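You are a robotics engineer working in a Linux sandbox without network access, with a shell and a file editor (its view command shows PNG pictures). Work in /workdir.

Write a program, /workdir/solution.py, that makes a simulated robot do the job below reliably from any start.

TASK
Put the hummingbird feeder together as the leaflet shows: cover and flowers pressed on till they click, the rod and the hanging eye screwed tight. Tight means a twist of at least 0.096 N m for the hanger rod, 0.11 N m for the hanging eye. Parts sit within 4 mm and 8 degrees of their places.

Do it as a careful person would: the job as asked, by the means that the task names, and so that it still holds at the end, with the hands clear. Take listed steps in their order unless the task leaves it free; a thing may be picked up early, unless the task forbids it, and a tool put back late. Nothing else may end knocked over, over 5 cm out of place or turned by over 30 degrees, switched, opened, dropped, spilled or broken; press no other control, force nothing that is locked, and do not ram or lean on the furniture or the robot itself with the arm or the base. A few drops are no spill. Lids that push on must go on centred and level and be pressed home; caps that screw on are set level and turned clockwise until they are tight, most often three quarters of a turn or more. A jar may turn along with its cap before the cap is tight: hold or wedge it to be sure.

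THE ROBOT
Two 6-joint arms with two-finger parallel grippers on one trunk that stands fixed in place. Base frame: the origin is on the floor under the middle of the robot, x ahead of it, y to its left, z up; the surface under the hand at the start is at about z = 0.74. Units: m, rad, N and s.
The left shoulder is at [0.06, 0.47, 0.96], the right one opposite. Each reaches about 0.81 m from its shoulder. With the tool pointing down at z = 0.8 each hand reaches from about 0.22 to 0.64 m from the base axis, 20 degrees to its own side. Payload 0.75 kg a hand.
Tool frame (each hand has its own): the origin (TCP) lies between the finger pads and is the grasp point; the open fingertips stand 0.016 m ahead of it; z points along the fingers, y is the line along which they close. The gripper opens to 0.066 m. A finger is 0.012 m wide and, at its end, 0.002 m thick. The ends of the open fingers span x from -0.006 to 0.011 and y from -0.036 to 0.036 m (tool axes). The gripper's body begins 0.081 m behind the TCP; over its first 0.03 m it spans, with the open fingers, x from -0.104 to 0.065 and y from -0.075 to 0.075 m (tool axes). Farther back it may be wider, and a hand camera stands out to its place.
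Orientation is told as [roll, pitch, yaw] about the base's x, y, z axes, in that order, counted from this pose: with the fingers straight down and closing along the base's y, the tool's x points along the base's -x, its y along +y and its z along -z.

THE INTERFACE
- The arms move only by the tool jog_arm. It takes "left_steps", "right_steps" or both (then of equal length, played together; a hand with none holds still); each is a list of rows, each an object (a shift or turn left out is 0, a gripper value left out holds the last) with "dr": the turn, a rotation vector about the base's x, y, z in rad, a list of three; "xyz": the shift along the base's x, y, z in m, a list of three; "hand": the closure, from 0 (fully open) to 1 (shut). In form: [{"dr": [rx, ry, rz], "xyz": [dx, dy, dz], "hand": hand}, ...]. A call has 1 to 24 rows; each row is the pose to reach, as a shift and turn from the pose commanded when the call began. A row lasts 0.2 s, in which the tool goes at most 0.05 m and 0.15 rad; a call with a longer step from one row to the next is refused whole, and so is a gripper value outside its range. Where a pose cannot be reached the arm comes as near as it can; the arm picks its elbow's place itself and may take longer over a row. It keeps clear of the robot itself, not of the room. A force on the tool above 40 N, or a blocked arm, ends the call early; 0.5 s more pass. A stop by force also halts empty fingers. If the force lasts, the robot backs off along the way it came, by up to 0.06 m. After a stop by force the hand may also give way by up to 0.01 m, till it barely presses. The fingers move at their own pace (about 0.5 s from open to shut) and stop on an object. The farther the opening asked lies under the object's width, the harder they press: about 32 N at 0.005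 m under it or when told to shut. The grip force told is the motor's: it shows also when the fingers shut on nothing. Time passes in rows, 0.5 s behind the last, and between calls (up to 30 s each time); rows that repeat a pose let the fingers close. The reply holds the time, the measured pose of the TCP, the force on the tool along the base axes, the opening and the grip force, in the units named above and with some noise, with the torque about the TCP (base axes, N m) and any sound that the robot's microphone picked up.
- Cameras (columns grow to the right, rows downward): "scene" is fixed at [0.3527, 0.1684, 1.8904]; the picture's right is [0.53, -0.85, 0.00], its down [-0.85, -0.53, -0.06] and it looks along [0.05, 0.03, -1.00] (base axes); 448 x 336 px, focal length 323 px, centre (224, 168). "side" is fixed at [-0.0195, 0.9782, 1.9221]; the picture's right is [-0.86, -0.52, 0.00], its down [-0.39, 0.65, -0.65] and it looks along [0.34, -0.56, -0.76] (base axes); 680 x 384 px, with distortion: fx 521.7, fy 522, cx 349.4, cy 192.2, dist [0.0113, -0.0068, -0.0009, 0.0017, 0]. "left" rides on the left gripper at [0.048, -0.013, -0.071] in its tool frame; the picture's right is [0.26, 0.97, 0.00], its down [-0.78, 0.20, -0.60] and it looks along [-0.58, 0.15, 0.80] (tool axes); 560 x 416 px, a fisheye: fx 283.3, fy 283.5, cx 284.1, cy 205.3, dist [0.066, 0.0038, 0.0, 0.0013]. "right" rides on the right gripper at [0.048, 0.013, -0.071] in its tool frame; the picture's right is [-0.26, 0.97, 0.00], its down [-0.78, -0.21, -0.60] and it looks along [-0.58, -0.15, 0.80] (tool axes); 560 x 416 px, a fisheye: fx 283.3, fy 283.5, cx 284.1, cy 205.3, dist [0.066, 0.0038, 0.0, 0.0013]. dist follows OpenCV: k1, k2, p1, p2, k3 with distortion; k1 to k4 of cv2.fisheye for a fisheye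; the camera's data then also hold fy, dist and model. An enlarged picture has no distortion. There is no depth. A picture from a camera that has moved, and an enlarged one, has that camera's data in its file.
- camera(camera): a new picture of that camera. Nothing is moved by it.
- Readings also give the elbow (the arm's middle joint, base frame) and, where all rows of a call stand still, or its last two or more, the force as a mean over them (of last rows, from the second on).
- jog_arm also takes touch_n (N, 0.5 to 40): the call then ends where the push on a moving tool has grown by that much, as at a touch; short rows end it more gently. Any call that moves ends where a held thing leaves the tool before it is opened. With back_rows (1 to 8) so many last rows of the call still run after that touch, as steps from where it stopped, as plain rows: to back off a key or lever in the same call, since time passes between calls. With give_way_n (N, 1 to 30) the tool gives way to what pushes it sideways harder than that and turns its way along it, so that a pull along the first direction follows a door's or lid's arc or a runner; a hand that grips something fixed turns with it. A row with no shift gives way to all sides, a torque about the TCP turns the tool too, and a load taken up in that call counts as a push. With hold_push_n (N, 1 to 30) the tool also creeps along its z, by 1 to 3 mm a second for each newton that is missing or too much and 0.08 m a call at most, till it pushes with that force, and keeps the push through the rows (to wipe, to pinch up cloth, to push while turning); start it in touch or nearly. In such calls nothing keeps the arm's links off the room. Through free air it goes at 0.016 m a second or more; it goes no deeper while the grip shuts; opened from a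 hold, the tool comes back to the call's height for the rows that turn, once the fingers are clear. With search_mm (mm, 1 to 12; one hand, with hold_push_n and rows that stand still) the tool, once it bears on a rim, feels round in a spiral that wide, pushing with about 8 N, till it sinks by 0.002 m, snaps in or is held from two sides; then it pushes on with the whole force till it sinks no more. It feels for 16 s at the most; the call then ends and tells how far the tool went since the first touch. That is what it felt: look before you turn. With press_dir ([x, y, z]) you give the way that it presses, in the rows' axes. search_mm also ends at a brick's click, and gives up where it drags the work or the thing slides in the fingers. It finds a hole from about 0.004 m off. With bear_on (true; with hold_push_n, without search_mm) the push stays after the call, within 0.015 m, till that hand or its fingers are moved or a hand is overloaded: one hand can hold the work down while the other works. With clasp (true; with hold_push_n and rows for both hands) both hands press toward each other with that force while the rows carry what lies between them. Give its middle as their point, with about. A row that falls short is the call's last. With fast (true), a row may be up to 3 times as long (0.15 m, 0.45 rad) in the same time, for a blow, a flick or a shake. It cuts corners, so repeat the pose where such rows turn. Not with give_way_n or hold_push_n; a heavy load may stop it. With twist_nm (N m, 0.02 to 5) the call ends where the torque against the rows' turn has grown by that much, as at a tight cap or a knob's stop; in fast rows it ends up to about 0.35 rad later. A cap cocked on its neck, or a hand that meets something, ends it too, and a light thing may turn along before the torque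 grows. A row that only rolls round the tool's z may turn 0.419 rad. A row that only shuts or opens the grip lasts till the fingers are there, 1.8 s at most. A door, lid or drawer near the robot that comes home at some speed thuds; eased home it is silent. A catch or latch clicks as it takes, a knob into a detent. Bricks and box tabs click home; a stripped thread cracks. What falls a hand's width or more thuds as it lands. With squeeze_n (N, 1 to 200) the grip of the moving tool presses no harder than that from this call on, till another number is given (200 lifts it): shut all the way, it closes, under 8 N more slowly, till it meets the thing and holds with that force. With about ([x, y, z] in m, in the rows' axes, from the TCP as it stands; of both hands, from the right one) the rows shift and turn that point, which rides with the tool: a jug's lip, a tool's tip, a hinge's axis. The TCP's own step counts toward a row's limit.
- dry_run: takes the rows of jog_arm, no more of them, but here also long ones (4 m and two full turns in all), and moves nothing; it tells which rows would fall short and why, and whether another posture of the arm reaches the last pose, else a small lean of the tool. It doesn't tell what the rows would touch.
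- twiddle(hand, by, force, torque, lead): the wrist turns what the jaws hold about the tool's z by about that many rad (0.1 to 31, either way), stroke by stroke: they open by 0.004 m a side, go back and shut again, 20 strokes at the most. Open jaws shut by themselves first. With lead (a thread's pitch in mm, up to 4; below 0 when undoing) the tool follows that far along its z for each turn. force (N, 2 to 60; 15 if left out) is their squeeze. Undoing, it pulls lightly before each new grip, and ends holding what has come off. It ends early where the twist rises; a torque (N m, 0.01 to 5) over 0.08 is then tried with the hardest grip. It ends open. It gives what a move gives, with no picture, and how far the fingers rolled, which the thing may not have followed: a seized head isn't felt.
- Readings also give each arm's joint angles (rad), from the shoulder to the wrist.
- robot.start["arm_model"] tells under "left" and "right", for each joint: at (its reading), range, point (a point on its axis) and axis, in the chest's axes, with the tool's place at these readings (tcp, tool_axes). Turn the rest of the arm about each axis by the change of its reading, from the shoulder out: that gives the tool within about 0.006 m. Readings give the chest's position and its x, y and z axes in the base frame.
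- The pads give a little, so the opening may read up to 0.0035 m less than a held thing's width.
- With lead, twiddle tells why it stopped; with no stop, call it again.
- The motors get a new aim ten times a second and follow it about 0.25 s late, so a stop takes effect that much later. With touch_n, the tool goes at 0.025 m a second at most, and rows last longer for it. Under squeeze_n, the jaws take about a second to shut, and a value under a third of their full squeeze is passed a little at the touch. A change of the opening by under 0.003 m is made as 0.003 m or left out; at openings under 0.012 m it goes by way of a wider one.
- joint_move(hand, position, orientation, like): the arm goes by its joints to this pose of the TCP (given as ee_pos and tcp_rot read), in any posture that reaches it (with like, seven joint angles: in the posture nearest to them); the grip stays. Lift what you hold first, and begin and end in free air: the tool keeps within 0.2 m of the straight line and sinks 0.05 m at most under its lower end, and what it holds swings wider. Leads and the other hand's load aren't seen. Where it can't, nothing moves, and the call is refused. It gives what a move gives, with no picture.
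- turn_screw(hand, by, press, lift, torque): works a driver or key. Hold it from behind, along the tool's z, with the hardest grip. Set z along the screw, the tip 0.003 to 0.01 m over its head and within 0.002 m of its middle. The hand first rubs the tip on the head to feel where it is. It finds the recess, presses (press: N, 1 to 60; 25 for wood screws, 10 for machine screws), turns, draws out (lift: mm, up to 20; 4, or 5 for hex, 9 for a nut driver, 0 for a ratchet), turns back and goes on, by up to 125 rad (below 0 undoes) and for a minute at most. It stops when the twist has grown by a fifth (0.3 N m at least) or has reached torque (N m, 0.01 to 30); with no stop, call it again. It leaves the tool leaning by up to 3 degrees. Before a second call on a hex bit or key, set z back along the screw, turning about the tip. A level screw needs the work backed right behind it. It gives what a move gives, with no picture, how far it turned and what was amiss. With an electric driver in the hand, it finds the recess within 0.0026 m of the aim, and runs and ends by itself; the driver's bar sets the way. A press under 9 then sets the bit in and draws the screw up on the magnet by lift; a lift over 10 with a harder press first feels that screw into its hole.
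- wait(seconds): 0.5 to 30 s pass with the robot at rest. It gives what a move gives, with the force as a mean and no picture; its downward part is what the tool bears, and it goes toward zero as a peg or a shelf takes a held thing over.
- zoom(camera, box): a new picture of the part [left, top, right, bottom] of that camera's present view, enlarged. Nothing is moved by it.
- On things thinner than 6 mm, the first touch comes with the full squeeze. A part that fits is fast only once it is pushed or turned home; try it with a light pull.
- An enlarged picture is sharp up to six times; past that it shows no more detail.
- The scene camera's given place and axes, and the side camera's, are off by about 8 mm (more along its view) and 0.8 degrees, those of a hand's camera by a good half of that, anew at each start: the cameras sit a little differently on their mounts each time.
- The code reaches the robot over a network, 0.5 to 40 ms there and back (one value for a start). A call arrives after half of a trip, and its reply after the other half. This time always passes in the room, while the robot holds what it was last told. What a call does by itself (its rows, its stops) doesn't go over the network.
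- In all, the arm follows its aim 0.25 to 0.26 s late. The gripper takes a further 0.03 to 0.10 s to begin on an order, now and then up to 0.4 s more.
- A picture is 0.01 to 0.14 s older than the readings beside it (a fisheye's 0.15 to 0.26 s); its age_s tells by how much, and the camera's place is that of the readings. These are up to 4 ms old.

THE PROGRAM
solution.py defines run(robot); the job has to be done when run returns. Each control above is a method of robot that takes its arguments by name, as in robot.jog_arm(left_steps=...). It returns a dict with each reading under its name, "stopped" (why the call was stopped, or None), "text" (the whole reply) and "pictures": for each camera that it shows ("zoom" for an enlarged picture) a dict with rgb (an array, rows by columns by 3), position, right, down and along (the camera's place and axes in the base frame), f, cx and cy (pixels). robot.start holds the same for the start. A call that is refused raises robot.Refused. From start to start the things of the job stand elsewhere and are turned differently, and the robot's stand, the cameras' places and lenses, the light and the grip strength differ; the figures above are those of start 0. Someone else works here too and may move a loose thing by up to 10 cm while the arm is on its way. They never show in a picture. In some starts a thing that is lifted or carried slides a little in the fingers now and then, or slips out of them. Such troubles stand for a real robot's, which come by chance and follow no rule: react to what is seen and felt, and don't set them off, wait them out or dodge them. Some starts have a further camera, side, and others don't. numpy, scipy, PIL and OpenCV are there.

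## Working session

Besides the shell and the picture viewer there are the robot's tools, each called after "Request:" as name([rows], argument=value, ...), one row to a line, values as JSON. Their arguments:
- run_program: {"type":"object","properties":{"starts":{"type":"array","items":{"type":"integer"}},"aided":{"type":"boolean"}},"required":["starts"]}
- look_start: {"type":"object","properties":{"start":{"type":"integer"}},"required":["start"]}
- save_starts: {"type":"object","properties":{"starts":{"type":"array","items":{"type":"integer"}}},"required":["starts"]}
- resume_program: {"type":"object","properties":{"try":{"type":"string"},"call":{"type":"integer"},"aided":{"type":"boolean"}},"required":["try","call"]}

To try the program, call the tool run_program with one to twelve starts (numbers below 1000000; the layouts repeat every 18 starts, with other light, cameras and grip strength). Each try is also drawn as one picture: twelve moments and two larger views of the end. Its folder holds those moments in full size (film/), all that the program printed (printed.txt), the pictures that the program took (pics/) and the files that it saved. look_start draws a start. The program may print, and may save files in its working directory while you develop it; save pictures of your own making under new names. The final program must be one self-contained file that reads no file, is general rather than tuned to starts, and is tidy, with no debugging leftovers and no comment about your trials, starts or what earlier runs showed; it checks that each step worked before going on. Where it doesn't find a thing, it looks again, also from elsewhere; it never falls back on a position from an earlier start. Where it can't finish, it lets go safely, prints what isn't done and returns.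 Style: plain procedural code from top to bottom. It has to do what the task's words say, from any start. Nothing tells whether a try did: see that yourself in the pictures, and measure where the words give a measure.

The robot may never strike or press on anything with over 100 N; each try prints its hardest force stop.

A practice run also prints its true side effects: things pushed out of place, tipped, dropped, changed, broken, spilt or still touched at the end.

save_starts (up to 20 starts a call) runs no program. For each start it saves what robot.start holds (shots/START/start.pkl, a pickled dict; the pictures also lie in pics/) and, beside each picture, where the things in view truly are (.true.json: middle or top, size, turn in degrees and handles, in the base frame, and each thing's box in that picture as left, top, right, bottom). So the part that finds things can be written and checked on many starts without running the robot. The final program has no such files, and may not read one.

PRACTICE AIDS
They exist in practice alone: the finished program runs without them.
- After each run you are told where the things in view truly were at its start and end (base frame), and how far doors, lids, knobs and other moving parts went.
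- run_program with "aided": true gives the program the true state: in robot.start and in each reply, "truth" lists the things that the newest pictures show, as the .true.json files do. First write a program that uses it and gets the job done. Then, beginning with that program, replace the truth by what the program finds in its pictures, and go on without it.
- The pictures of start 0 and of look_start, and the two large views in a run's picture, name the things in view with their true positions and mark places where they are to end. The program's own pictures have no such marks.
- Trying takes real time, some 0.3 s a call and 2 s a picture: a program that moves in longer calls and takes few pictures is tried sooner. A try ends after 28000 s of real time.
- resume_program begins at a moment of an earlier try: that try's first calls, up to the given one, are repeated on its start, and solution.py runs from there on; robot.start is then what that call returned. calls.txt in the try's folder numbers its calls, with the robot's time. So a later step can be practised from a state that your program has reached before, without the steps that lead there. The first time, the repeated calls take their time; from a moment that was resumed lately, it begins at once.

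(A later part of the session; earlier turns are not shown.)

View /workdir/pics/m.png

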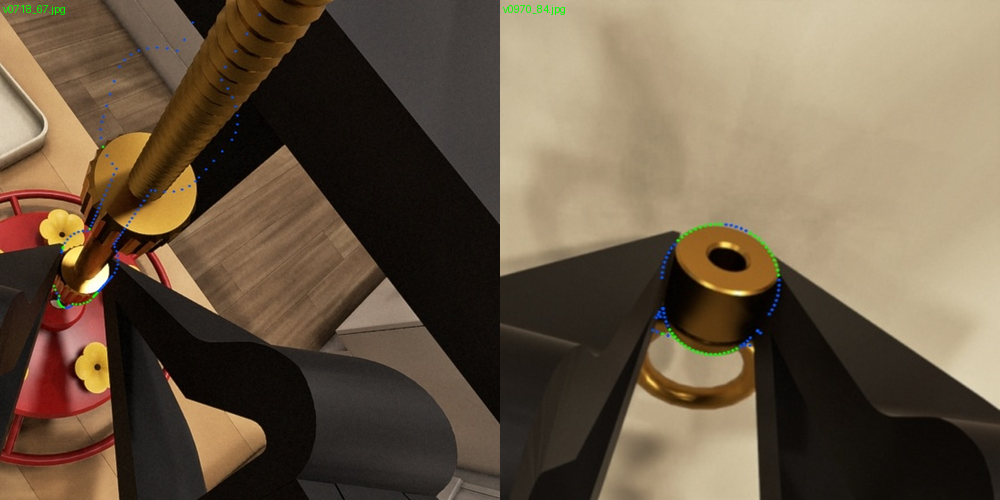

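```bash
cd /workdir && ls . src dev && cat build.sh && wc -l src/*.py && cat src/10_base.py src/20_arm.py
```

```text
.:
__pycache__
build.sh
dev
ins.py
last.sh
lg.sh
look1.py
mont.py
old
pics
runs
shots
solution.py
src
start0
tb.sh

dev:
a2.py
ana0.py
ana1.py
ana10.py
ana11.py
ana12.py
ana2.py
ana3.py
ana4.py
ana5.py
ana6.py
ana7.py
ana8.py
ana9.py
cal0.pkl
cal12.pkl
cal13.pkl
cal14.pkl
cal15.pkl
cal17.pkl
cal5.pkl
cal6.pkl
calib_off.py
d.py
e1.py
e2.py
e3.py
e4.py
e5.py
e6.py
e7.py
e8.py
full.py
geo.json
inject.py
kin.py
lay.py
lib0.py
libk.py
mv.py
mv2.py
p1.py
p10.py
p11.py
p12.py
p13.py
p14.py
p15.py
p16.py
p17.py
p18.py
p19.py
p2.py
p20.py
p3.py
p4.py
p5.py
p6.py
p7.py
p8.py
p9.py
plot.py
poses0.pkl
poses18.pkl
poses3.pkl
q.py
r1.py
r10.py
r11.py
r12.py
r13.py
r14.py
r15.py
r2.py
r3.py
r4.py
r5.py
r6.py
r7.py
r8.py
r9.py
res.py
resume.txt
shape.json
shapefit.py
sub.py
t1.py
t2.py
t3.py
t4.py
t5.py
t6.py
t7.py
t8.py
t9.py
tail.py
tru.py
truecal.pkl
vis0.py
x1.py
x10.py
x11.py
x2.py
x3.py
x4.py
x5.py
x6.py
x7.py
x8.py
x9.py

src:
10_base.py
20_arm.py
22_paths.py
25_shapes.py
30_pictures.py
35_fit.py
40_find.py
50_calib.py
60_plan.py
63_look.py
66_handle.py
70_steps.py
80_run.py
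#!/bin/bash
# build.sh [dev files...]  -> solution.py
cd /workdir; cat src/[0-9]*.py > solution.py
for f in "$@"; do cat dev/$f.py >> solution.py; done
python3 -m py_compile solution.py
   94 src/10_base.py
  206 src/20_arm.py
   97 src/22_paths.py
  117 src/25_shapes.py
  129 src/30_pictures.py
   92 src/35_fit.py
  185 src/40_find.py
  154 src/50_calib.py
  228 src/60_plan.py
  215 src/63_look.py
  123 src/66_handle.py
  302 src/70_steps.py
   90 src/80_run.py
 2032 total
"""Put the hummingbird feeder together: ring, cover, flowers, rod, moat, hanging eye."""
from contextlib import suppress
from itertools import product
from types import SimpleNamespace

import cv2
import numpy as np
from numpy.linalg import inv as inverse
from scipy.spatial.transform import Rotation

SIDES = ('left', 'right')
TABLE = 0.74
TRAY = 0.744
UP = np.array([0.0, 0.0, 1.0])
MM = 0.001

world = SimpleNamespace()


class Trouble(Exception):
    """A step did not work; it may be tried again."""


# ---------------------------------------------------------------- geometry

def unit(v):
    return v / np.maximum(np.linalg.norm(v, axis=-1, keepdims=True), 1e-12)


def turn(vector):
    return cv2.Rodrigues(np.array(vector, float))[0]


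def turn_vector(R):
    return Rotation.from_matrix(R).as_rotvec()


def frame(R=None, p=(0, 0, 0)):
    T = np.eye(4)
    T[:3, 3] = p
    if R is not None:
        T[:3, :3] = R
    return T


def apply(T, points):
    return np.asarray(points) @ T[:3, :3].T + T[:3, 3]


def shifted(T, shift):
    return frame(T[:3, :3], T[:3, 3] + shift)


def twist(x):
    """The pose given by a rotation vector and a shift."""
    return frame(turn(x[:3]), x[3:])


def twist_jacobian(pose_of, x):
    """How pose_of(x) turns about the origin and shifts with each element of x."""
    back = inverse(pose_of(x))
    columns = []
    for step in np.eye(len(x)) * 1e-6:
        D = pose_of(x + step) @ back
        columns.append([D[2, 1], D[0, 2], D[1, 0], *D[:3, 3]])
    return np.array(columns).T / 1e-6


def between(A, B, share):
    spin = turn_vector(B[:3, :3] @ A[:3, :3].T)
    return frame(turn(spin * share) @ A[:3, :3], A[:3, 3] + (B[:3, 3] - A[:3, 3]) * share)


def turn_between(A, B):
    return np.linalg.norm(turn_vector(B[:3, :3] @ A[:3, :3].T))


def heading(angle):
    return np.array([np.cos(angle), np.sin(angle), 0.0])


def angle_between(a, b):
    return np.arccos(np.clip(unit(a) @ unit(b), -1, 1))


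def gap(a, b):
    """The level distance between two points."""
    return np.hypot(a[0] - b[0], a[1] - b[1])


def tool_axes(yaw, lean=0.0):
    """Fingers down with the camera behind them as seen along yaw; the tips lean on along yaw."""
    return turn(UP * yaw) @ turn([0, -lean, 0]) @ np.diag([-1.0, 1.0, -1.0])


# ---------------------------------------------------------------- the arms

JOINT_LOW = np.array([-2.9, -1.6, 0.6, -2.4, 0.18, -2.95])
JOINT_HIGH = np.array([2.9, 1.19, 2.9, 2.4, 2.1, 2.95])
FLANGE = np.array([[0.0, 0.0, 1.0], [0.0, 1.0, 0.0], [-1.0, 0.0, 0.0]])
# how far each joint's command has to lie from it, against friction and weight, to raise or to lower its reading
LEADS = np.array([[3, -5, -3, 3, 5, 3], [-3, -50, -11, -4, -5, -4]]) * 0.001
OPEN = 0.066


def call(control, **arguments):
    reply = getattr(world.robot, control)(**arguments)
    if 'left_ee_pos' in reply:
        world.reading = reply
    world.heard += [line for line in reply['text'].splitlines() if line.startswith('heard')]
    return reply


def describe_arm(start, side):
    """Link lengths from the robot's own model; errors holds joint zeros, stand and camera mount."""
    model = start['arm_model'][side]
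    shoulder, elbow, wrist = np.array(model['point'])[[1, 3, 5]]
    upper = elbow - shoulder
    bend = np.arctan2(upper @ np.cross(model['axis'][1], UP), upper[2]) - model['at'][1]
    return SimpleNamespace(
        shoulder=shoulder + start['chest position'], upper=np.linalg.norm(upper), bend=bend,
        fore=np.linalg.norm(wrist - elbow), hand=np.linalg.norm(model['tcp'] - wrist),
        mount=inverse(read_pose(side)) @ told_pose(start['pictures'][side]), errors=np.zeros(18),
        leads=LEADS.copy(), command=None, sure=False, parked=False, load=None)


def forward(side, q):
    arm = world.arms[side]
    swing = turn(UP * q[0])
    elbow = arm.shoulder + swing @ turn([0, q[1] + arm.bend, 0]) @ UP * arm.upper
    fore = swing @ turn([0, q[1] + q[2] - np.pi / 2, 0])
    R = fore @ turn([q[3], 0, 0]) @ turn([0, q[4], 0]) @ turn([q[5], 0, 0]) @ FLANGE
    return frame(R, elbow + fore[:, 0] * arm.fore + R[:, 2] * arm.hand)


def backward(side, T):
    """The joint angles, elbow up, for a pose of the tool; a pose too far gives the stretched arm."""
    arm = world.arms[side]
    w = T[:3, 3] - T[:3, 2] * arm.hand - arm.shoulder
    out, far = np.hypot(w[0], w[1]), np.linalg.norm(w)
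    cosine = (arm.upper ** 2 + far ** 2 - arm.fore ** 2) / (2 * arm.upper * far)
    upper = np.arctan2(out, w[2]) - np.arccos(np.clip(cosine, -1, 1))
    pitch = np.arctan2(arm.upper * np.cos(upper) - w[2], out - arm.upper * np.sin(upper))
    swing, lift = np.arctan2(w[1], w[0]), upper - arm.bend
    M = (turn(UP * swing) @ turn([0, pitch, 0])).T @ T[:3, :3] @ FLANGE.T
    return np.array([swing, lift, pitch - lift + np.pi / 2, np.arctan2(M[1, 0], -M[2, 0]),
                     np.arccos(np.clip(M[0, 0], -1, 1)), np.arctan2(M[0, 1], M[0, 2])])


def stand(side, errors):
    shoulder = frame(None, world.arms[side].shoulder)
    return shoulder @ twist(errors[6:12]) @ inverse(shoulder)


def true_tool(side, q, errors=None):
    errors = world.arms[side].errors if errors is None else errors
    return stand(side, errors) @ forward(side, q + errors[:6])


def true_camera(side, q, errors=None):
    errors = world.arms[side].errors if errors is None else errors
    return true_tool(side, q, errors) @ world.arms[side].mount @ twist(errors[12:])


def joints_for(side, T):
    """The joint readings at which the tool truly has the pose T."""
    errors = world.arms[side].errors
    return backward(side, inverse(stand(side, errors)) @ T) - errors[:6]


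def within_limits(q):
    return bool(np.all(q > JOINT_LOW) and np.all(q < JOINT_HIGH))


def read_pose(side):
    R = Rotation.from_euler('xyz', world.reading[side + '_tcp_rot']).as_matrix()
    return frame(R @ tool_axes(0.0), world.reading[side + '_ee_pos'])


def joints(side):
    return backward(side, read_pose(side))


def tool(side):
    return true_tool(side, joints(side))


def opening(side):
    return world.reading[side + '_finger_gap']


def rows_between(start, poses):
    return [dict(xyz=(T[:3, 3] - start[:3, 3]).tolist(), dr=turn_vector(T[:3, :3] @ start[:3, :3].T).tolist())
            for T in poses]


def guess_command(side, lead):
    """After a stop or a push, the pose that the robot holds as its command is only roughly known."""
    arm = world.arms[side]
    arm.command, arm.sure = joints(side) + lead, False


def command_anew(side):
    """In free air, replace a guessed command by a known one that leaves the arm where it is."""
    arm = world.arms[side]
    if not arm.sure:
        q = joints(side) + arm.leads.mean(axis=0)
        T = forward(side, q)
        call('joint_move', hand=side, position=T[:3, 3].tolist(), like=list(world.reading[side + '_joint angles']),
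             orientation=Rotation.from_matrix(T[:3, :3] @ tool_axes(0.0).T).as_euler('xyz').tolist())
        arm.command, arm.sure = q, True


def aims_along(side, path):
    """What to tell the joints so that they run along path, and how far each last runs one way."""
    arm = world.arms[side]
    here = anchor = joints(side)
    lead, runs, aims = arm.command - here, np.zeros(6), []
    for q in path:
        step = np.where(np.abs(q - anchor) > 0.0015, q - anchor, 0)
        new = np.select([step > 0, step < 0], arm.leads, lead)
        if np.abs(new - lead).max() > 0.012:
            aims.append(here + new)
        aims.append(q + new)
        here, lead, anchor, runs = q, new, anchor + step, step + runs * (runs * step >= 0)
    return aims, runs


def follow(side, path):
    """Run through a list of joint readings, and learn from where the joints come to rest."""
    arm = world.arms[side]
    aims, runs = aims_along(side, path)
    poses = [forward(side, arm.command)]
    for q in aims:
        start, end = poses[-1], forward(side, q)
        count = int(max(np.linalg.norm(end[:3, 3] - start[:3, 3]) / 0.048, turn_between(start, end) / 0.145)) + 1
        poses += [between(start, end, (k + 1) / count) for k in range(count)]
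    arm.parked = False
    for first in range(0, len(poses) - 1, 24):
        rows = rows_between(poses[first], poses[first + 1:first + 25])
        stopped = call('jog_arm', **{side + '_steps': rows})['stopped']
        if stopped:
            guess_command(side, 0)
            raise Trouble(f'the {side} arm was stopped: {stopped}')
    arm.command, short = aims[-1], path[-1] - joints(side)
    if arm.sure and world.reading[side + '_force'][2] < 5:
        arm.leads += np.array([runs > 0.004, runs < -0.004]) * np.clip(0.2 * short, -0.002, 0.002)
    arm.sure &= bool(np.abs(short).max() < 0.05)


def push(side, rows, force, **options):
    """Play rows while the hand pushes down; the soft joints are driven so that the push has no sideways part."""
    arm, q = world.arms[side], joints(side)
    J = np.array([(forward(side, q + step) - forward(side, q))[:3, 3] for step in np.eye(6) * 1e-6]).T
    way = -UP if 'search_mm' in options else -unit(J @ J[2] * 1e12)
    reply = call('jog_arm', **{side + '_steps': rows}, hold_push_n=max(1, force * -way[2]), press_dir=way.tolist(), **options)
    guess_command(side, arm.leads.mean(axis=0) * (1, 0, 1, 1, 1, 1))
    return reply


def eased(side, joints_at, stride):
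    """Points of the path joints_at(0..1) that start and end gently and fit into rows."""
    fine = [forward(side, joints_at(share)) for share in np.linspace(0, 1, 13)]
    need = max(max(np.linalg.norm(b[:3, 3] - a[:3, 3]) / stride, turn_between(a, b) / 0.13)
               for a, b in zip(fine, fine[1:]))
    count = int(need * 12) + 3
    speed = np.minimum(1.0, np.minimum(np.arange(1, count + 1), np.arange(count, 0, -1)) / 3.0)
    speed = np.r_[speed[:1], speed] if count > 4 else speed
    return [joints_at(share) for share in np.cumsum(speed) / speed.sum()]


def swing_to(side, goal, stride=0.04):
    """Go to the joint readings goal, each joint turning evenly."""
    command_anew(side)
    start = joints(side)
    follow(side, eased(side, lambda share: start + share * (goal - start), stride) + [goal])


def line_to(side, goal, stride=0.02):
    """Go straight to the true pose goal."""
    start = tool(side)
    follow(side, eased(side, lambda share: joints_for(side, between(start, goal, share)), stride))


def settle(side, goal, aside, above=0.005):
    """Come to rest at goal, which is in free air, with so much play in place and in height."""
    command_anew(side)
    for count in range(12):
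        miss = np.linalg.norm((tool(side) - goal)[:3, 3] / (aside, aside, above))
        if miss < 1 + 0.2 * count and turn_between(tool(side), goal) < 0.02 + 0.002 * count:
            return
        line_to(side, goal, 0.01)
    raise Trouble(f'the {side} hand does not come to rest where it should')


def set_opening(side, width, squeeze=200):
    closure = float(np.clip(1 - width / OPEN, 0, 1))
    call('jog_arm', **{side + '_steps': [dict(hand=closure)]}, squeeze_n=squeeze)
```

```bash
cd /workdir && cat src/22_paths.py src/25_shapes.py src/30_pictures.py
```

```text
# ---------------------------------------------------------------- keeping clear of things

TIP, TIP_HALF = np.array([0.002, 0.0, 0.0155]), 0.0075
BLOCKS = np.array([[[-0.030, -0.077, -0.115], [0.030, 0.077, -0.072]],
                   [[0.030, -0.028, -0.105], [0.070, 0.028, -0.062]],
                   [[-0.108, -0.030, -0.140], [-0.030, 0.030, -0.085]],
                   [[-0.050, -0.050, -0.240], [0.050, 0.050, -0.115]]])


def corners(low, high):
    return np.array([[x, y, z] for x in (low[0], high[0]) for y in (low[1], high[1]) for z in (low[2], high[2])])


def hand_corners(width):
    """Corners of the hand in the tool's axes; the first eight are the fingertips."""
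    half = width / 2
    return np.vstack([corners(TIP - (TIP_HALF, half + 0.003, 0), TIP + (TIP_HALF, half + 0.003, 0)),
                      corners((-0.030, -half - 0.028, -0.050), (0.030, half + 0.028, -0.050)),
                      *[corners(*block) for block in BLOCKS]])


def hand_distance(points, width):
    """About how far the nearest of the points, in the tool's axes, is from the hand."""
    x, y, z = np.abs(points[:, 0] - TIP[0]), np.abs(points[:, 1]) - width / 2, points[:, 2]
    back = np.clip(TIP[2] - z, 0, 0.066)
    fingers = np.max([z - TIP[2], -0.075 - z, x - TIP_HALF - 0.36 * back, -y, y - 0.003 - 0.38 * back], axis=0)
    blocks = np.maximum(BLOCKS[:, None, 0] - points, points - BLOCKS[:, None, 1]).max(axis=2)
    return min(fingers.min(), blocks.min())


def obstacles(*spared):
    """Points on everything that stands on the table, but for the spared parts."""
    clouds = [apply(part.pose, KINDS[part.kind].cloud) for part in world.parts
              if not any(part is other for other in spared)]
    return np.vstack(clouds + [world.fixed])


def clearance(T, width, cloud):
    """The room that the hand at pose T has from the table and the cloud."""
    near = cloud[np.linalg.norm(cloud - apply(T, (0, 0, -0.06)), axis=1) < 0.2]
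    heights = apply(T, hand_corners(width))[:, 2]
    room = min(heights[:8].min() - TABLE, heights[8:].min() - TRAY - 0.004)
    return min(room, hand_distance(apply(inverse(T), near), width)) if len(near) else room


def load_clearance(kind, T, cloud):
    """The room that a carried part at pose T has from the table and the cloud."""
    shape = KINDS[kind]
    points = apply(inverse(T), cloud)
    outside = np.max([np.hypot(points[:, 0], points[:, 1]) - shape.radius, -points[:, 2],
                      points[:, 2] - shape.height], axis=0)
    return min(outside.min(initial=1.0), apply(T, shape.cloud)[:, 2].min() - TRAY)


def raised(side, T, level):
    """T lifted to level, and drawn toward the shoulder where the arm would fall short."""
    arm = world.arms[side]
    T = shifted(T, max(0.0, level - T[2, 3]) * UP)
    wrist = T[:3, 3] - T[:3, 2] * arm.hand - arm.shoulder
    room = np.sqrt((arm.upper + arm.fore - 0.02) ** 2 - wrist[2] ** 2) / np.hypot(wrist[0], wrist[1])
    return shifted(T, wrist * (1, 1, 0) * min(0.0, room - 1))


def travel(side, goal, load=None, margin=0.016):
    """Go to the true pose goal: up as little as clears everything, across, and down."""
    start, cloud, width = tool(side), obstacles(load), opening(side)

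    def room(q):
        T = true_tool(side, q)
        carried = load_clearance(load.kind, T @ inverse(load.grip.pose), cloud) - 0.006 if load else 1.0
        return min(clearance(T, width, cloud), carried)

    for level in np.arange(min(start[2, 3], goal[2, 3]), 1.12, 0.015):
        high = [raised(side, T, level) for T in (start, goal)]
        first, last = [joints_for(side, T) for T in high]
        length = gap(high[0][:3, 3], high[1][:3, 3]) + 0.1 * np.abs(last - first).max()
        if all(room(first + share * (last - first)) > margin + min(0.012, length * share * (1 - share) / 5)
               for share in np.linspace(0, 1, int(length / 0.008) + 2)):
            break
    if high[0][2, 3] > start[2, 3] + 0.004:
        line_to(side, high[0], 0.025)
    swing_to(side, last, 0.025 if load else 0.04)
    if high[1][2, 3] > goal[2, 3] + 0.004:
        line_to(side, goal, 0.025)


def withdraw(side):
    """Take an empty hand up and out of the way of the other arm and of the scene camera."""
    arm = world.arms[side]
    if not arm.parked:
        outward = 0.9 if side == 'left' else -0.9
        if tool(side)[2, 3] < 0.9:
            line_to(side, raised(side, tool(side), 0.92), 0.03)
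        travel(side, frame(tool_axes(outward), arm.shoulder + 0.28 * heading(outward) + 0.1 * UP), margin=0.04)
        arm.parked = True


# ---------------------------------------------------------------- the parts' shapes (mm)

MOAT_RIM = 20.9


def around(radius, height, angles):
    return np.c_[radius * np.cos(angles), radius * np.sin(angles), np.full(len(angles), height)]


def lathe(profile, pose=None, spacing=1.5):
    """Rows of a point and the normals on its two sides, wherever a turned body can show an outline.

    The profile is a list of (radius, height) with the solid on its left."""
    profile = np.array(profile, float)
    along = np.diff(profile, axis=0)
    normals = unit(np.c_[along[:, 1], -along[:, 0]])
    rows = []
    for k, (radius, height) in enumerate(profile[:-1]):
        count = int(np.clip(2 * np.pi * radius / spacing, 24, 200))
        angles = np.arange(count) * 2 * np.pi / count
        if k and along[k - 1, 0] * along[k, 1] > along[k - 1, 1] * along[k, 0]:
            rows.append(np.c_[around(radius, height, angles), around(*normals[k - 1], angles),
                              around(*normals[k], angles)])
        steps = int(np.linalg.norm(along[k]) / spacing + 0.5) if normals[k, 0] > 0.01 else 0
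        for share in (np.arange(steps) + 0.5) / max(steps, 1):
            rows.append(np.c_[around(*(profile[k] + share * along[k]), angles),
                              around(*normals[k], angles - np.pi / count),
                              around(*normals[k], angles + np.pi / count)])
    rows = np.vstack(rows).reshape(-1, 3, 3)
    if pose is not None:
        rows = rows @ pose[:3, :3].T
        rows[:, 0] += pose[:3, 3]
    rows[:, 0] *= MM
    return rows


def hoop(radius, wire, height=0.0):
    angles = np.arange(18) * np.pi / 8
    return np.c_[radius + wire * np.cos(angles), height + wire * np.sin(angles)]


def disc(radius, low, high):
    return [(0, low), (radius, low), (radius, high), (0, high)]


def fifths(radius):
    return [frame(turn(UP * angle), radius * heading(angle)) for angle in np.arange(5) * 2 * np.pi / 5]


def make_kind(colour, radius, height, pieces, solid=(), sheen=0.0, thin=(), faint=()):
    """solid holds the slices that hide outlines. A face seen at a cosine under sheen is too pale to measure, which
    does not matter on the thin pieces; the faint pieces are never measured."""
    rows, points = np.vstack([*pieces, *thin]), np.vstack([*pieces, *thin, *faint])[:, 0]
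    sheen = sheen * (np.arange(len(rows)) < sum(map(len, pieces)))
    cells = np.unique(np.round(points / (3 * MM)), axis=0, return_index=True)[1]
    return SimpleNamespace(colour=colour, radius=radius * MM, height=height * MM, rows=rows, cloud=points[cells],
                           discs=np.reshape(solid, (-1, 4)) * MM, sheen=sheen)


def slices(profile, middle=(0, 0)):
    """Level discs (x, y, z, radius) through a solid turned body."""
    profile = np.array(profile, float)
    points = np.vstack([np.linspace(a, b, int(abs(b[1] - a[1]) / 1.5) + 2) for a, b in zip(profile, profile[1:])])
    return [(*middle[:2], height, radius) for radius, height in np.unique(points, axis=0)]


def make_cover(holes):
    body = [(63, 0), (65.9, 0), (65.9, 7.7), (62.9, 11), (16, 11), (16, 25.3), (14.5, 26.8), (0, 26.8)]
    hole = [(12, 11), (8.4, 11), (8.4, 9.3), (12, 9.3)]
    return make_kind('red', 66, 27, [lathe(body), *[lathe(hole, fifths(44)[k]) for k in holes]], sheen=0.15)


def make_kinds():
    lying = frame(turn([0, np.pi / 2, 0]))
    bowl = [(61.4, 10.8), (65.9, 10.8), (65.9, 12.6), (61.4, 12.6), (61.4, 34), (0, 34)]
    stem = [(0, 0), (7.3, 0), (8, 0.8), (8, 7.5), (10.75, 7.5), (10.9, 16.5)]
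    petal = disc(7.6, 20.2, 21)
    rod = [(0, 0), (2, 0), (3.8, 4), (3.8, 31), (9, 31), (9, 55), (3.8, 55), (3.8, 97.1), (8.8, 97.1), (8.8, 103.6),
           (2.75, 103.6), (2.75, 132), (1.7, 135.3), (0, 135.3)]
    moat = [(0, 0), (23.9, 0), (24.8, 0.7), (25, 20.2), (23.9, MOAT_RIM), (0, MOAT_RIM)]
    return dict(
        bowl=make_kind('clear', 66, 34, [lathe(bowl)], slices(bowl), faint=[lathe(disc(60, 0, 1))]),
        ring=make_kind('red', 95, 14, [
            lathe([(64, 0.4), (66.4, 0.4), (66.4, 13.3), (62.9, 13.3), (62.9, 0.4), (64, 0.4)]),
            lathe(hoop(92, 2.85, 7.3), None, 3),
            *[lathe([(2.4, 70), (2.4, 86)], shifted(pose @ lying, 7.3 * UP)) for pose in fifths(0)]]),
        cover=make_cover(range(5)),
        flower=make_kind('gold', 14, 21, [lathe(stem, None, 0.8)],
                         sum([slices(petal, pose[:3, 3]) for pose in fifths(6.6)], slices(stem)), 0.3,
                         thin=[lathe(petal, pose, 0.8) for pose in fifths(6.6)]),
        rod=make_kind('gold', 9, 135, [lathe(rod)], slices(rod)),
        moat=make_kind('red', 25, 24, [lathe(moat), lathe(disc(7, 20, 24))], slices(moat), 0.15),
        eye=make_kind('gold', 15, 42, [lathe([(0, 0), (8.8, 0), (8.8, 0.3)], None, 0.8), lathe([(8.8, 15.7), (8.8, 16), (0, 16)], None, 0.8),
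                                       lathe(hoop(12.3, 2.5), shifted(lying, 27.3 * UP))], slices(disc(8.8, 0, 16))))


KINDS = make_kinds()


def outline(kind, eye, most):
    """Points of the outline seen from eye, and their outward normals, in the part's axes."""
    rows, discs = KINDS[kind].rows, KINDS[kind].discs
    facing = np.einsum('nkj,nj->nk', rows[:, 1:], unit(eye - rows[:, 0]))
    found = np.flatnonzero((facing.min(axis=1) < 0) & (facing.max(axis=1) > KINDS[kind].sheen))
    points = rows[found, 0]
    normals = unit(np.einsum('nkj,nk->nj', rows[found, 1:], np.abs(facing[found, ::-1])))
    rays = points + 0.15 * MM * normals - eye
    crossing = eye[:2] + rays[:, None, :2] * ((discs[:, 2] - eye[2]) / rays[:, 2:])[:, :, None]
    free = np.flatnonzero(np.all(np.linalg.norm(crossing - discs[:, :2], axis=2) > discs[:, 3], axis=1))
    free = free[np.linspace(0, len(free) - 1, min(most, len(free))).astype(int)]
    return points[free], normals[free]


def middle(part):
    return apply(part.pose, (0, 0, KINDS[part.kind].height / 2))


# ---------------------------------------------------------------- pictures

FINEST = 0.22 * MM


def told_pose(picture):
    axes = np.array([picture['right'], picture['down'], picture['along']]).T
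    return frame(Rotation.from_matrix(axes).as_matrix(), picture['position'])


def pixels(view, X):
    """Where points given in the camera's axes lie in the picture."""
    if view.get('model') == 'fisheye':
        off = np.hypot(X[..., 0], X[..., 1])
        angle = np.arctan2(off, X[..., 2])
        scale = angle * np.polyval([*view['dist'][::-1], 1], angle ** 2) / np.maximum(off, 1e-12)
    else:
        scale = 1 / np.maximum(X[..., 2], 1e-6)
    focal = np.array([view['f'], view.get('fy', view['f'])])
    return X[..., :2] * scale[..., None] * focal + (view['cx'] - 0.5, view['cy'] - 0.5)


def project(view, points):
    return pixels(view, apply(inverse(view['pose']), points))


def sample(image, places):
    places = places.astype(np.float32)
    return cv2.remap(image, places[..., 0], places[..., 1], cv2.INTER_LINEAR)


def camera_pose(view, errors=None):
    if view['camera'] == 'scene':
        return told_pose(view) @ twist(world.scene_errors if errors is None else errors)
    return true_camera(view['camera'], view['joints'], errors)


def behind_fingers(view, X):
    """Which points, given in a hand camera's axes, its fingers hide."""
    arm, half = world.arms[view['camera']], view['opening'] / 2 + 0.001
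    mount = arm.mount @ twist(arm.errors[12:])
    faces = np.array([[0, -1, -0.09, half + 0.001], [0, 1, 0.75, -half - 0.015], [1, 0, 0.2, -0.012], [-1, 0, 0.3, -0.01],
                      [0, 0, 1, -0.0165], [0, 0, -1, -0.06]])
    hidden = np.zeros(len(X), bool)
    for way in (1, -1):
        near, far = [points * (1, way, 1) @ faces[:, :3].T + faces[:, 3] for points in (mount[:3, 3], apply(mount, X))]
        share = near / (near - far + 1e-12)
        hidden |= np.where(far < near, share, 0).max(axis=1) < np.where(far < near, 1, share).min(axis=1)
    return hidden


def as_view(camera, picture):
    view = dict(picture, camera=camera)
    if camera in SIDES:
        view['joints'] = backward(camera, told_pose(view) @ inverse(world.arms[camera].mount))
        view['opening'] = opening(camera)
    view['pose'] = camera_pose(view)
    return view


def calm_down(camera):
    """A hand camera's picture is older than the readings, so its arm has to be at rest."""
    if camera in SIDES:
        call('wait', seconds=0.5)


def wide_view(camera):
    calm_down(camera)
    return as_view(camera, call('camera', camera=camera)['pictures'][camera])


def close_view(camera, points):
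    """An enlarged picture that holds the given points, as far as the camera sees them, no finer than is of use."""
    calm_down(camera)
    lens = world.lenses[camera]
    pose = camera_pose(dict(lens, camera=camera, joints=joints(camera) if camera in SIDES else None))
    places = project(dict(lens, pose=pose), points)
    size = np.array(lens['rgb'].shape[1::-1])
    low, high = np.clip(places.min(0), 0, size), np.clip(places.max(0), 0, size)
    half = np.clip((high - low).max() / 2, 45, size.min() / 2)
    middle = np.clip((low + high) / 2, half, size - half)
    box = np.r_[middle - half, middle + half].astype(int).tolist()
    view = as_view(camera, call('zoom', camera=camera, box=box)['pictures']['zoom'])
    scale = min(1.0, np.linalg.norm(np.mean(points, axis=0) - pose[:3, 3]) / view['f'] / FINEST)
    view['rgb'] = cv2.resize(view['rgb'], None, fx=scale, fy=scale, interpolation=cv2.INTER_AREA)
    return view | {key: view[key] * scale for key in ('f', 'fy', 'cx', 'cy') if key in view}


def white_of(rgb):
    """The colour that this camera gives to the cream trays."""
    colours = rgb[::3, ::3].reshape(-1, 3).astype(np.float32)
    return np.median(colours[colours[:, 2] >= np.percentile(colours[:, 2], 90)], axis=0)


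def ramp(values, zero, one):
    return np.clip((values - zero) / (one - zero), 0, 1)


def colour_share(colours, colour):
    """From 0 to 1: how much white-balanced colours look like the given material."""
    red, green, blue = np.moveaxis(colours + 0.03, -1, 0)
    if colour == 'red':
        return ramp(green / red, 0.62, 0.46) * ramp(red, 0.14, 0.22) * ramp(blue / green, 0.62, 0.8)
    if colour == 'gold':
        return ramp(blue / green, 0.62, 0.48) * ramp(green / red, 0.45, 0.55) * ramp(red, 0.16, 0.26)
    if colour == 'clear':
        return ramp(blue / red, 0.72, 0.8) * ramp(red, 0.3, 0.4)
    return ramp(blue / red, 0.85, 0.92) * ramp(red, 0.5, 0.6)


def balanced(view):
    if 'balanced' not in view:
        view['balanced'] = cv2.GaussianBlur(view['rgb'] / world.white[view['camera']], (0, 0), 0.6)
    return view['balanced']


def top_view(views, low, high, height):
    """The pictures laid onto a level plane, one pixel to a millimetre; rows run along x."""
    grid = np.stack(np.meshgrid(*[np.arange(low[k], high[k], MM) for k in (0, 1)], [height], indexing='ij'), -1)
    image = np.zeros(grid.shape[:2] + (3,), np.float32)
    best = np.zeros(grid.shape[:2])
    for view in views:
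        places = project(view, grid[:, :, 0])
        inside = np.minimum(places, np.array(view['rgb'].shape[1::-1]) - 1 - places).min(axis=2)
        image[inside > best] = sample(balanced(view), places)[inside > best]
        best = np.maximum(best, inside)
    return image
```

```bash
cd /workdir && cat src/35_fit.py src/40_find.py
```

```text
# ---------------------------------------------------------------- fitting outlines

CONTRAST = dict(red=(1, -1, 0), gold=(0, 1, -1), clear=(-1, 0, 1))
DARK = 0.24
GAMMA = 2.2
# by how many pixels a whole outline may seem too wide or too narrow
SWELL = 0.5


def find_edges(view, colour, places, ways, reach):
    """Search across an outline for the edge of a material: its offset in pixels, and whether it was found."""
    offsets = np.arange(-reach - 3, reach + 3.1, 0.5)
    colours = sample(balanced(view), places[:, None] + ways[:, None] * offsets[:, None])
    share = colour_share(colours, colour)
    tint = np.log(colours + 0.06) @ np.float32(CONTRAST[colour])
    count = len(offsets) - 12

    def mean(values, first, last):
        return sum(values[:, k:k + count] for k in range(first, last)) / (last - first)

    if reach > 3:
        score = mean(share, 1, 6) - mean(share, 7, 12)
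        good = score > 0.45
        score = score - 0.25 * np.abs(offsets[6:-6]) / reach
    else:
        step = mean(tint, 2, 6) - mean(tint, 7, 11)
        peak = np.pad((step[:, 1:-1] >= step[:, :-2]) & (step[:, 1:-1] >= step[:, 2:]), ((0, 0), (1, 1)))
        good = peak & (step > (0.05 if colour == 'clear' else 0.12)) & (mean(share, 9, 13) < 0.4)
        score = good * (1 + np.minimum(step, 0.4) - 0.1 * np.abs(offsets[6:-6]))
    if colour == 'red':
        good &= mean(colour_share(colours, 'gold'), 9, 13) < 0.6
    rows, best = np.arange(len(places)), (score + good).argmax(axis=1)
    across = colours[rows[:, None], best[:, None] + np.arange(13)] ** GAMMA
    inner, outer = across[:, 1:3].mean(axis=1), across[:, 10:12].mean(axis=1)
    change = inner - outer - 0.6 * (inner - outer).mean(axis=1, keepdims=True)
    cover = ((across[:, 2:11] - outer[:, None]) * change[:, None]).sum(axis=2)
    cover /= np.maximum(((inner - outer) * change).sum(axis=1, keepdims=True), 1e-5)
    found = good[rows, best] & (outer.max(axis=1) > DARK ** GAMMA)
    return offsets[best + 6] + 0.5 * (np.clip(cover, 0, 1).sum(axis=1) - 4.5), found


def match(view, kind, pose, reach, camera=None):
    """Lay a part's outline on a picture: how far its edges lie off, and how a twist of the part would move them."""
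    seen = inverse(view['pose'] if camera is None else camera) @ pose
    shape = KINDS[kind]
    size = view['f'] * max(shape.radius, shape.height / 3) / np.linalg.norm(seen[:3, 3])
    points, normals = outline(kind, inverse(seen)[:3, 3], int(np.clip(5 * size, 40, 700)))
    X = apply(seen, points)
    places = pixels(view, X)
    ways = (pixels(view, X + 1e-5 * normals @ seen[:3, :3].T) - places) / 1e-5
    keep = (X[:, 2] > 0.02) & np.all((places > 5) & (places < np.array(view['rgb'].shape[1::-1]) - 6), axis=1)
    if view['camera'] in SIDES:
        keep &= ~behind_fingers(view, X)
    total = max(keep.sum(), 0.3 * len(keep))
    if not keep.any():
        return SimpleNamespace(off=np.zeros(0), effect=np.zeros((0, 6)), total=total, absent=0)
    places, scale, ways = places[keep], np.linalg.norm(ways[keep], axis=1), unit(ways[keep])
    off, found = find_edges(view, shape.colour, places, ways, reach)
    inside = sample(balanced(view), places[:, None] - ways[:, None] * [[2], [5]])
    material = np.max([colour_share(inside, colour) for colour in {shape.colour, 'red', 'gold'}], axis=(0, 2))
    absent = ~found & (material < 0.2) & (inside[:, 0].max(axis=1) > 1.5 * DARK)
    points, normals = apply(pose, points[keep]), normals[keep] @ pose[:3, :3].T
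    effect = np.c_[np.cross(points, normals), normals] * scale[:, None]
    return SimpleNamespace(off=off[found], effect=effect[found], total=total, absent=absent.sum(),places=places,found=found,local=apply(inverse(pose),points)[found],normal=(normals@pose[:3,:3])[found],scale=scale[found])


def weights(off, reach):
    return 1 / (1 + (off / (0.25 * reach)) ** 2) / (0.5 * reach) ** 2


def fit(views, kind, pose, spread, reaches, pivot=None):
    """Move a part from pose, as far as spread allows about pivot's axes or its own, until its outline fits.

    Gives the pose and a score: the share of the outline that is seen, less the share that is plainly not there."""
    x, prior = np.zeros(6), np.diag(np.r_[spread, SWELL] ** -2)
    pivot = pose if pivot is None else pivot

    def pose_of(y):
        return pivot @ twist(y) @ inverse(pivot) @ pose
    for reach in reaches:
        matches = [match(view, kind, pose_of(x), reach) for view in views]
        off = np.concatenate([m.off for m in matches])
        effect = np.c_[np.vstack([m.effect for m in matches]) @ twist_jacobian(pose_of, x), np.ones(len(off))]
        weight = weights(0.3 * off, reach)
        for _ in range(5):
            step = np.linalg.solve(effect.T * weight @ effect + prior, effect.T * weight @ off - prior[:, :6] @ x)
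            weight = weights(off - effect @ step, reach)
        x = x + step[:6]
    confirmed = np.sum(np.abs(off - effect @ step) < 1.0)
    return pose_of(x), (confirmed - sum(m.absent for m in matches)) / max(1, sum(m.total for m in matches))


# ---------------------------------------------------------------- finding the parts from above

AREA_LOW, AREA_HIGH = np.array([0.22, -0.45]), np.array([0.82, 0.76])
COUNTS = dict(ring=1, cover=1, bowl=1, moat=1, rod=1, flower=5, eye=1)
BANDS = dict(ring=(89, 93, 97, 103), cover=(0, 62, 70, 76), bowl=(0, 58, 68, 76), moat=(0, 22, 30, 35),
             flower=(0, 12, 18, 22), eye=(0, 8, 20, 24))
TRAY_HALF = np.array([0.165, 0.14])
RIM = 0.011
MAP_LEVEL = TRAY + 0.011


def scene_views():
    square = 0.17 * corners((-1, -1, 0), (1, 1, 0))
    return [close_view('scene', square + (x, y, TRAY)) for x in (0.39, 0.65) for y in (-0.3, 0.0, 0.3, 0.6)]


def map_point(cell, height):
    return np.array([*(AREA_LOW + np.asarray(cell) * MM), height])


def map_cells(points):
    return np.round((np.asarray(points)[..., :2] - AREA_LOW) / MM).astype(int)


def grown(mask, cells):
    return cv2.distanceTransform((~mask).astype(np.uint8), cv2.DIST_L2, 5) <= cells


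def depth_within(mask):
    return cv2.distanceTransform(np.pad(mask, 1).astype(np.uint8), cv2.DIST_L2, 5)[1:-1, 1:-1] * MM


def footprint(points):
    mask = np.zeros(map_cells(AREA_HIGH), np.uint8)
    return cv2.fillConvexPoly(mask, cv2.convexHull(map_cells(points)[:, ::-1].astype(np.int32)), 1) > 0


def tray_distance(tray, points):
    """How far points lie outside a tray's edge; below 0 within it."""
    return (np.abs(apply(inverse(tray), points)[..., :2]) - TRAY_HALF).max(axis=-1)


def find_trays(image):
    white = cv2.resize(colour_share(image, 'white'), None, fx=0.5, fy=0.5, interpolation=cv2.INTER_AREA)
    grid = np.moveaxis(np.mgrid[-125:126, -125:126, :1], 0, -1)[:, :, 0] * 2 * MM
    yaws, scores = np.radians(np.arange(-20, 21, 2)), []
    for yaw in yaws:
        off = tray_distance(frame(turn(UP * yaw)), grid)
        inner, outer = (off < 0) & (off > -0.015), (off > 0) & (off < 0.015)
        scores.append(cv2.filter2D(white, -1, inner / inner.sum() - outer / outer.sum(), borderType=cv2.BORDER_CONSTANT))
    scores, trays = np.array(scores), []
    while len(trays) < 2 and scores.max() > 0.4:
        k, row, column = np.unravel_index(scores.argmax(), scores.shape)
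        trays.append(frame(turn(UP * yaws[k]), map_point((2 * row + 0.5, 2 * column + 0.5), TABLE)))
        scores[:, max(0, row - 130):row + 130, max(0, column - 130):column + 130] = 0
    return trays


def support(point):
    """The height of the table or tray under a point."""
    return TRAY if any(tray_distance(tray, point) < -0.003 for tray in world.trays) else TABLE


def map_table(views):
    """Note each cell's flat room and distance from the table's edge, and points on trays' rims and foreign things."""
    image = top_view(views, AREA_LOW, AREA_HIGH, TRAY + 0.004)
    world.trays = find_trays(image)
    grid = np.moveaxis(np.mgrid[:image.shape[0], :image.shape[1], :1], 0, -1)[:, :, 0] * MM + (*AREA_LOW, TABLE)
    off = np.min([tray_distance(tray, grid) for tray in world.trays] + [np.ones(image.shape[:2])], axis=0)
    wood = (image[..., 0] > 0.7) & (image[..., 2] < 0.86 * image[..., 0]) & (image[..., 1] > 0.7 * image[..., 0])
    labels = cv2.connectedComponents((~grown(~wood, 3)).astype(np.uint8))[1]
    table = footprint(grid[(labels == np.bincount(labels[labels > 0]).argmax()) | (off < 0)][::7])
    known = wood | (off < 0.012)
    for part in world.parts:
        known |= grown(footprint(apply(part.pose, KINDS[part.kind].cloud)), 16)
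    depth = depth_within(table & ~known)
    foreign, rim = depth > 0.012, (off < 0.002) & (off > -0.009)
    world.bare = table & ~grown(foreign, 12)
    world.room, world.inland = depth_within(world.bare & ~rim), depth_within(table)
    world.fixed = np.vstack([(grid + RIM * UP)[::3, ::3][rim[::3, ::3]],
                             (grid + 2.5 * depth[..., None] * UP)[::6, ::6][foreign[::6, ::6]]])


def is_bare(point):
    """Whether a point is on the table or a tray, and not on another thing such as the leaflet with its pictures."""
    return world.bare[tuple(np.clip(map_cells(point), 0, np.array(world.bare.shape) - 1))]


def round_spots(share, kind, count):
    """The cells of the map that look most like a round part of this kind."""
    first, last, out_first, out_last = BANDS[kind]
    radius = np.hypot(*np.mgrid[-out_last:out_last + 1, -out_last:out_last + 1])
    inner, outer = (radius >= first) & (radius <= last), (radius >= out_first) & (radius <= out_last)
    score = cv2.filter2D(share, -1, inner / inner.sum() - outer / outer.sum())
    spots = []
    while len(spots) < count and score.max() > 0.35:
        spots.append(np.unravel_index(score.argmax(), score.shape))
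        cv2.circle(score, (int(spots[-1][1]), int(spots[-1][0])), last + 8, 0, -1)
    return spots


def lying_pose(kind, middle, angle):
    """A part on its side, its top toward angle."""
    R = turn(UP * angle) @ turn([0, np.pi / 2, 0])
    return frame(R, middle - R[:, 2] * KINDS[kind].height / 2)


def rod_guesses(share):
    brass = cv2.blur(share, (3, 3)) > 0.3
    labels = cv2.connectedComponents(grown(brass, 11).astype(np.uint8))[1] * brass
    guesses = []
    for label in np.flatnonzero(np.bincount(labels.ravel()) > 400)[1:]:
        cells = np.argwhere(labels == label)
        way = np.linalg.eigh(np.cov(cells.T))[1][:, 1]
        along = (cells - cells.mean(axis=0)) @ way
        if 100 < np.ptp(along) < 180:
            middle = map_point(cells.mean(axis=0) + way * (along.max() + along.min()) / 2, TRAY + 0.009)
            guesses.append([lying_pose('rod', middle, np.arctan2(way[1], way[0]) + flip) for flip in (0, np.pi)])
    return guesses


def upright_guesses(share, kind, lift):
    period = dict(ring=0.4, cover=0.4, flower=0.4, eye=1.0).get(kind)
    yaws = np.arange(6) * period * np.pi / 6 if period else [0.0]
    return [[frame(turn(UP * yaw), map_point(spot, support(map_point(spot, 0)) + lift)) for yaw in yaws]
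            for spot in round_spots(share, kind, COUNTS[kind] + 2)]


def best_view(views, point):
    return max(views, key=lambda view: np.minimum(project(view, point), view['rgb'].shape[1::-1] - project(view, point)).min())


def resting_spread(pose, height=0.0006):
    """How a part that stands or lies on a level top may differ from a guess, about its own axes."""
    level = np.abs(pose[2, :3]) > 0.7
    return np.r_[np.where(level, 0.3, 0.003), np.where(level, height, 0.01)]


def new_part(kind, pose, astray=False):
    return SimpleNamespace(kind=kind, pose=pose, astray=astray, seated=False, hole=None, to_go=0.0, tight=False)


def map_without(views, known):
    """The top view from one camera's pictures, with the known parts blacked out."""
    camera, image = views[0]['pose'][:3, 3], top_view(views, AREA_LOW, AREA_HIGH, MAP_LEVEL)
    for part in known:
        rays = apply(part.pose, KINDS[part.kind].cloud) - camera
        image[grown(footprint(camera + rays * (MAP_LEVEL - camera[2]) / rays[:, 2:]), 4)] = 0
    return image


def detect(views, wanted, known=(), lift=0.0):
    """Find so many parts of each kind in the scene camera's pictures, beside the known ones."""
    image = map_without(views, known)
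    shares = {colour: colour_share(image, colour) for colour in CONTRAST}
    found = []
    for kind in [kind for kind in COUNTS if wanted.get(kind)]:
        share = shares[KINDS[kind].colour]
        fits = []
        for guesses in rod_guesses(share) if kind == 'rod' else upright_guesses(share, kind, lift):
            view = best_view(views, guesses[0][:3, 3])
            fits.append(max((fit([view], kind, pose, resting_spread(pose), (8, 5, 3, 2, 2)) for pose in guesses),
                            key=lambda result: result[1]))
        note('detect', kind, [round(score, 2) for _, score in fits])
        fits = [(pose, score + is_bare(pose[:3, 3])) for pose, score in fits if score > 0.15]
        for pose, _ in sorted(fits, key=lambda result: -result[1])[:wanted[kind]]:
            found.append(new_part(kind, pose))
            share[footprint(apply(pose, KINDS[kind].cloud))] = 0
    return found


def the(kind):
    for part in world.parts:
        if part.kind == kind:
            return part
    raise Trouble(f'the {kind} is not to be seen')


def seated(kind=None):
    return [part for part in world.parts if part.seated and kind in (None, part.kind)]


def loose(kind):
    return [part for part in world.parts if not part.seated and part.kind == kind]
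```

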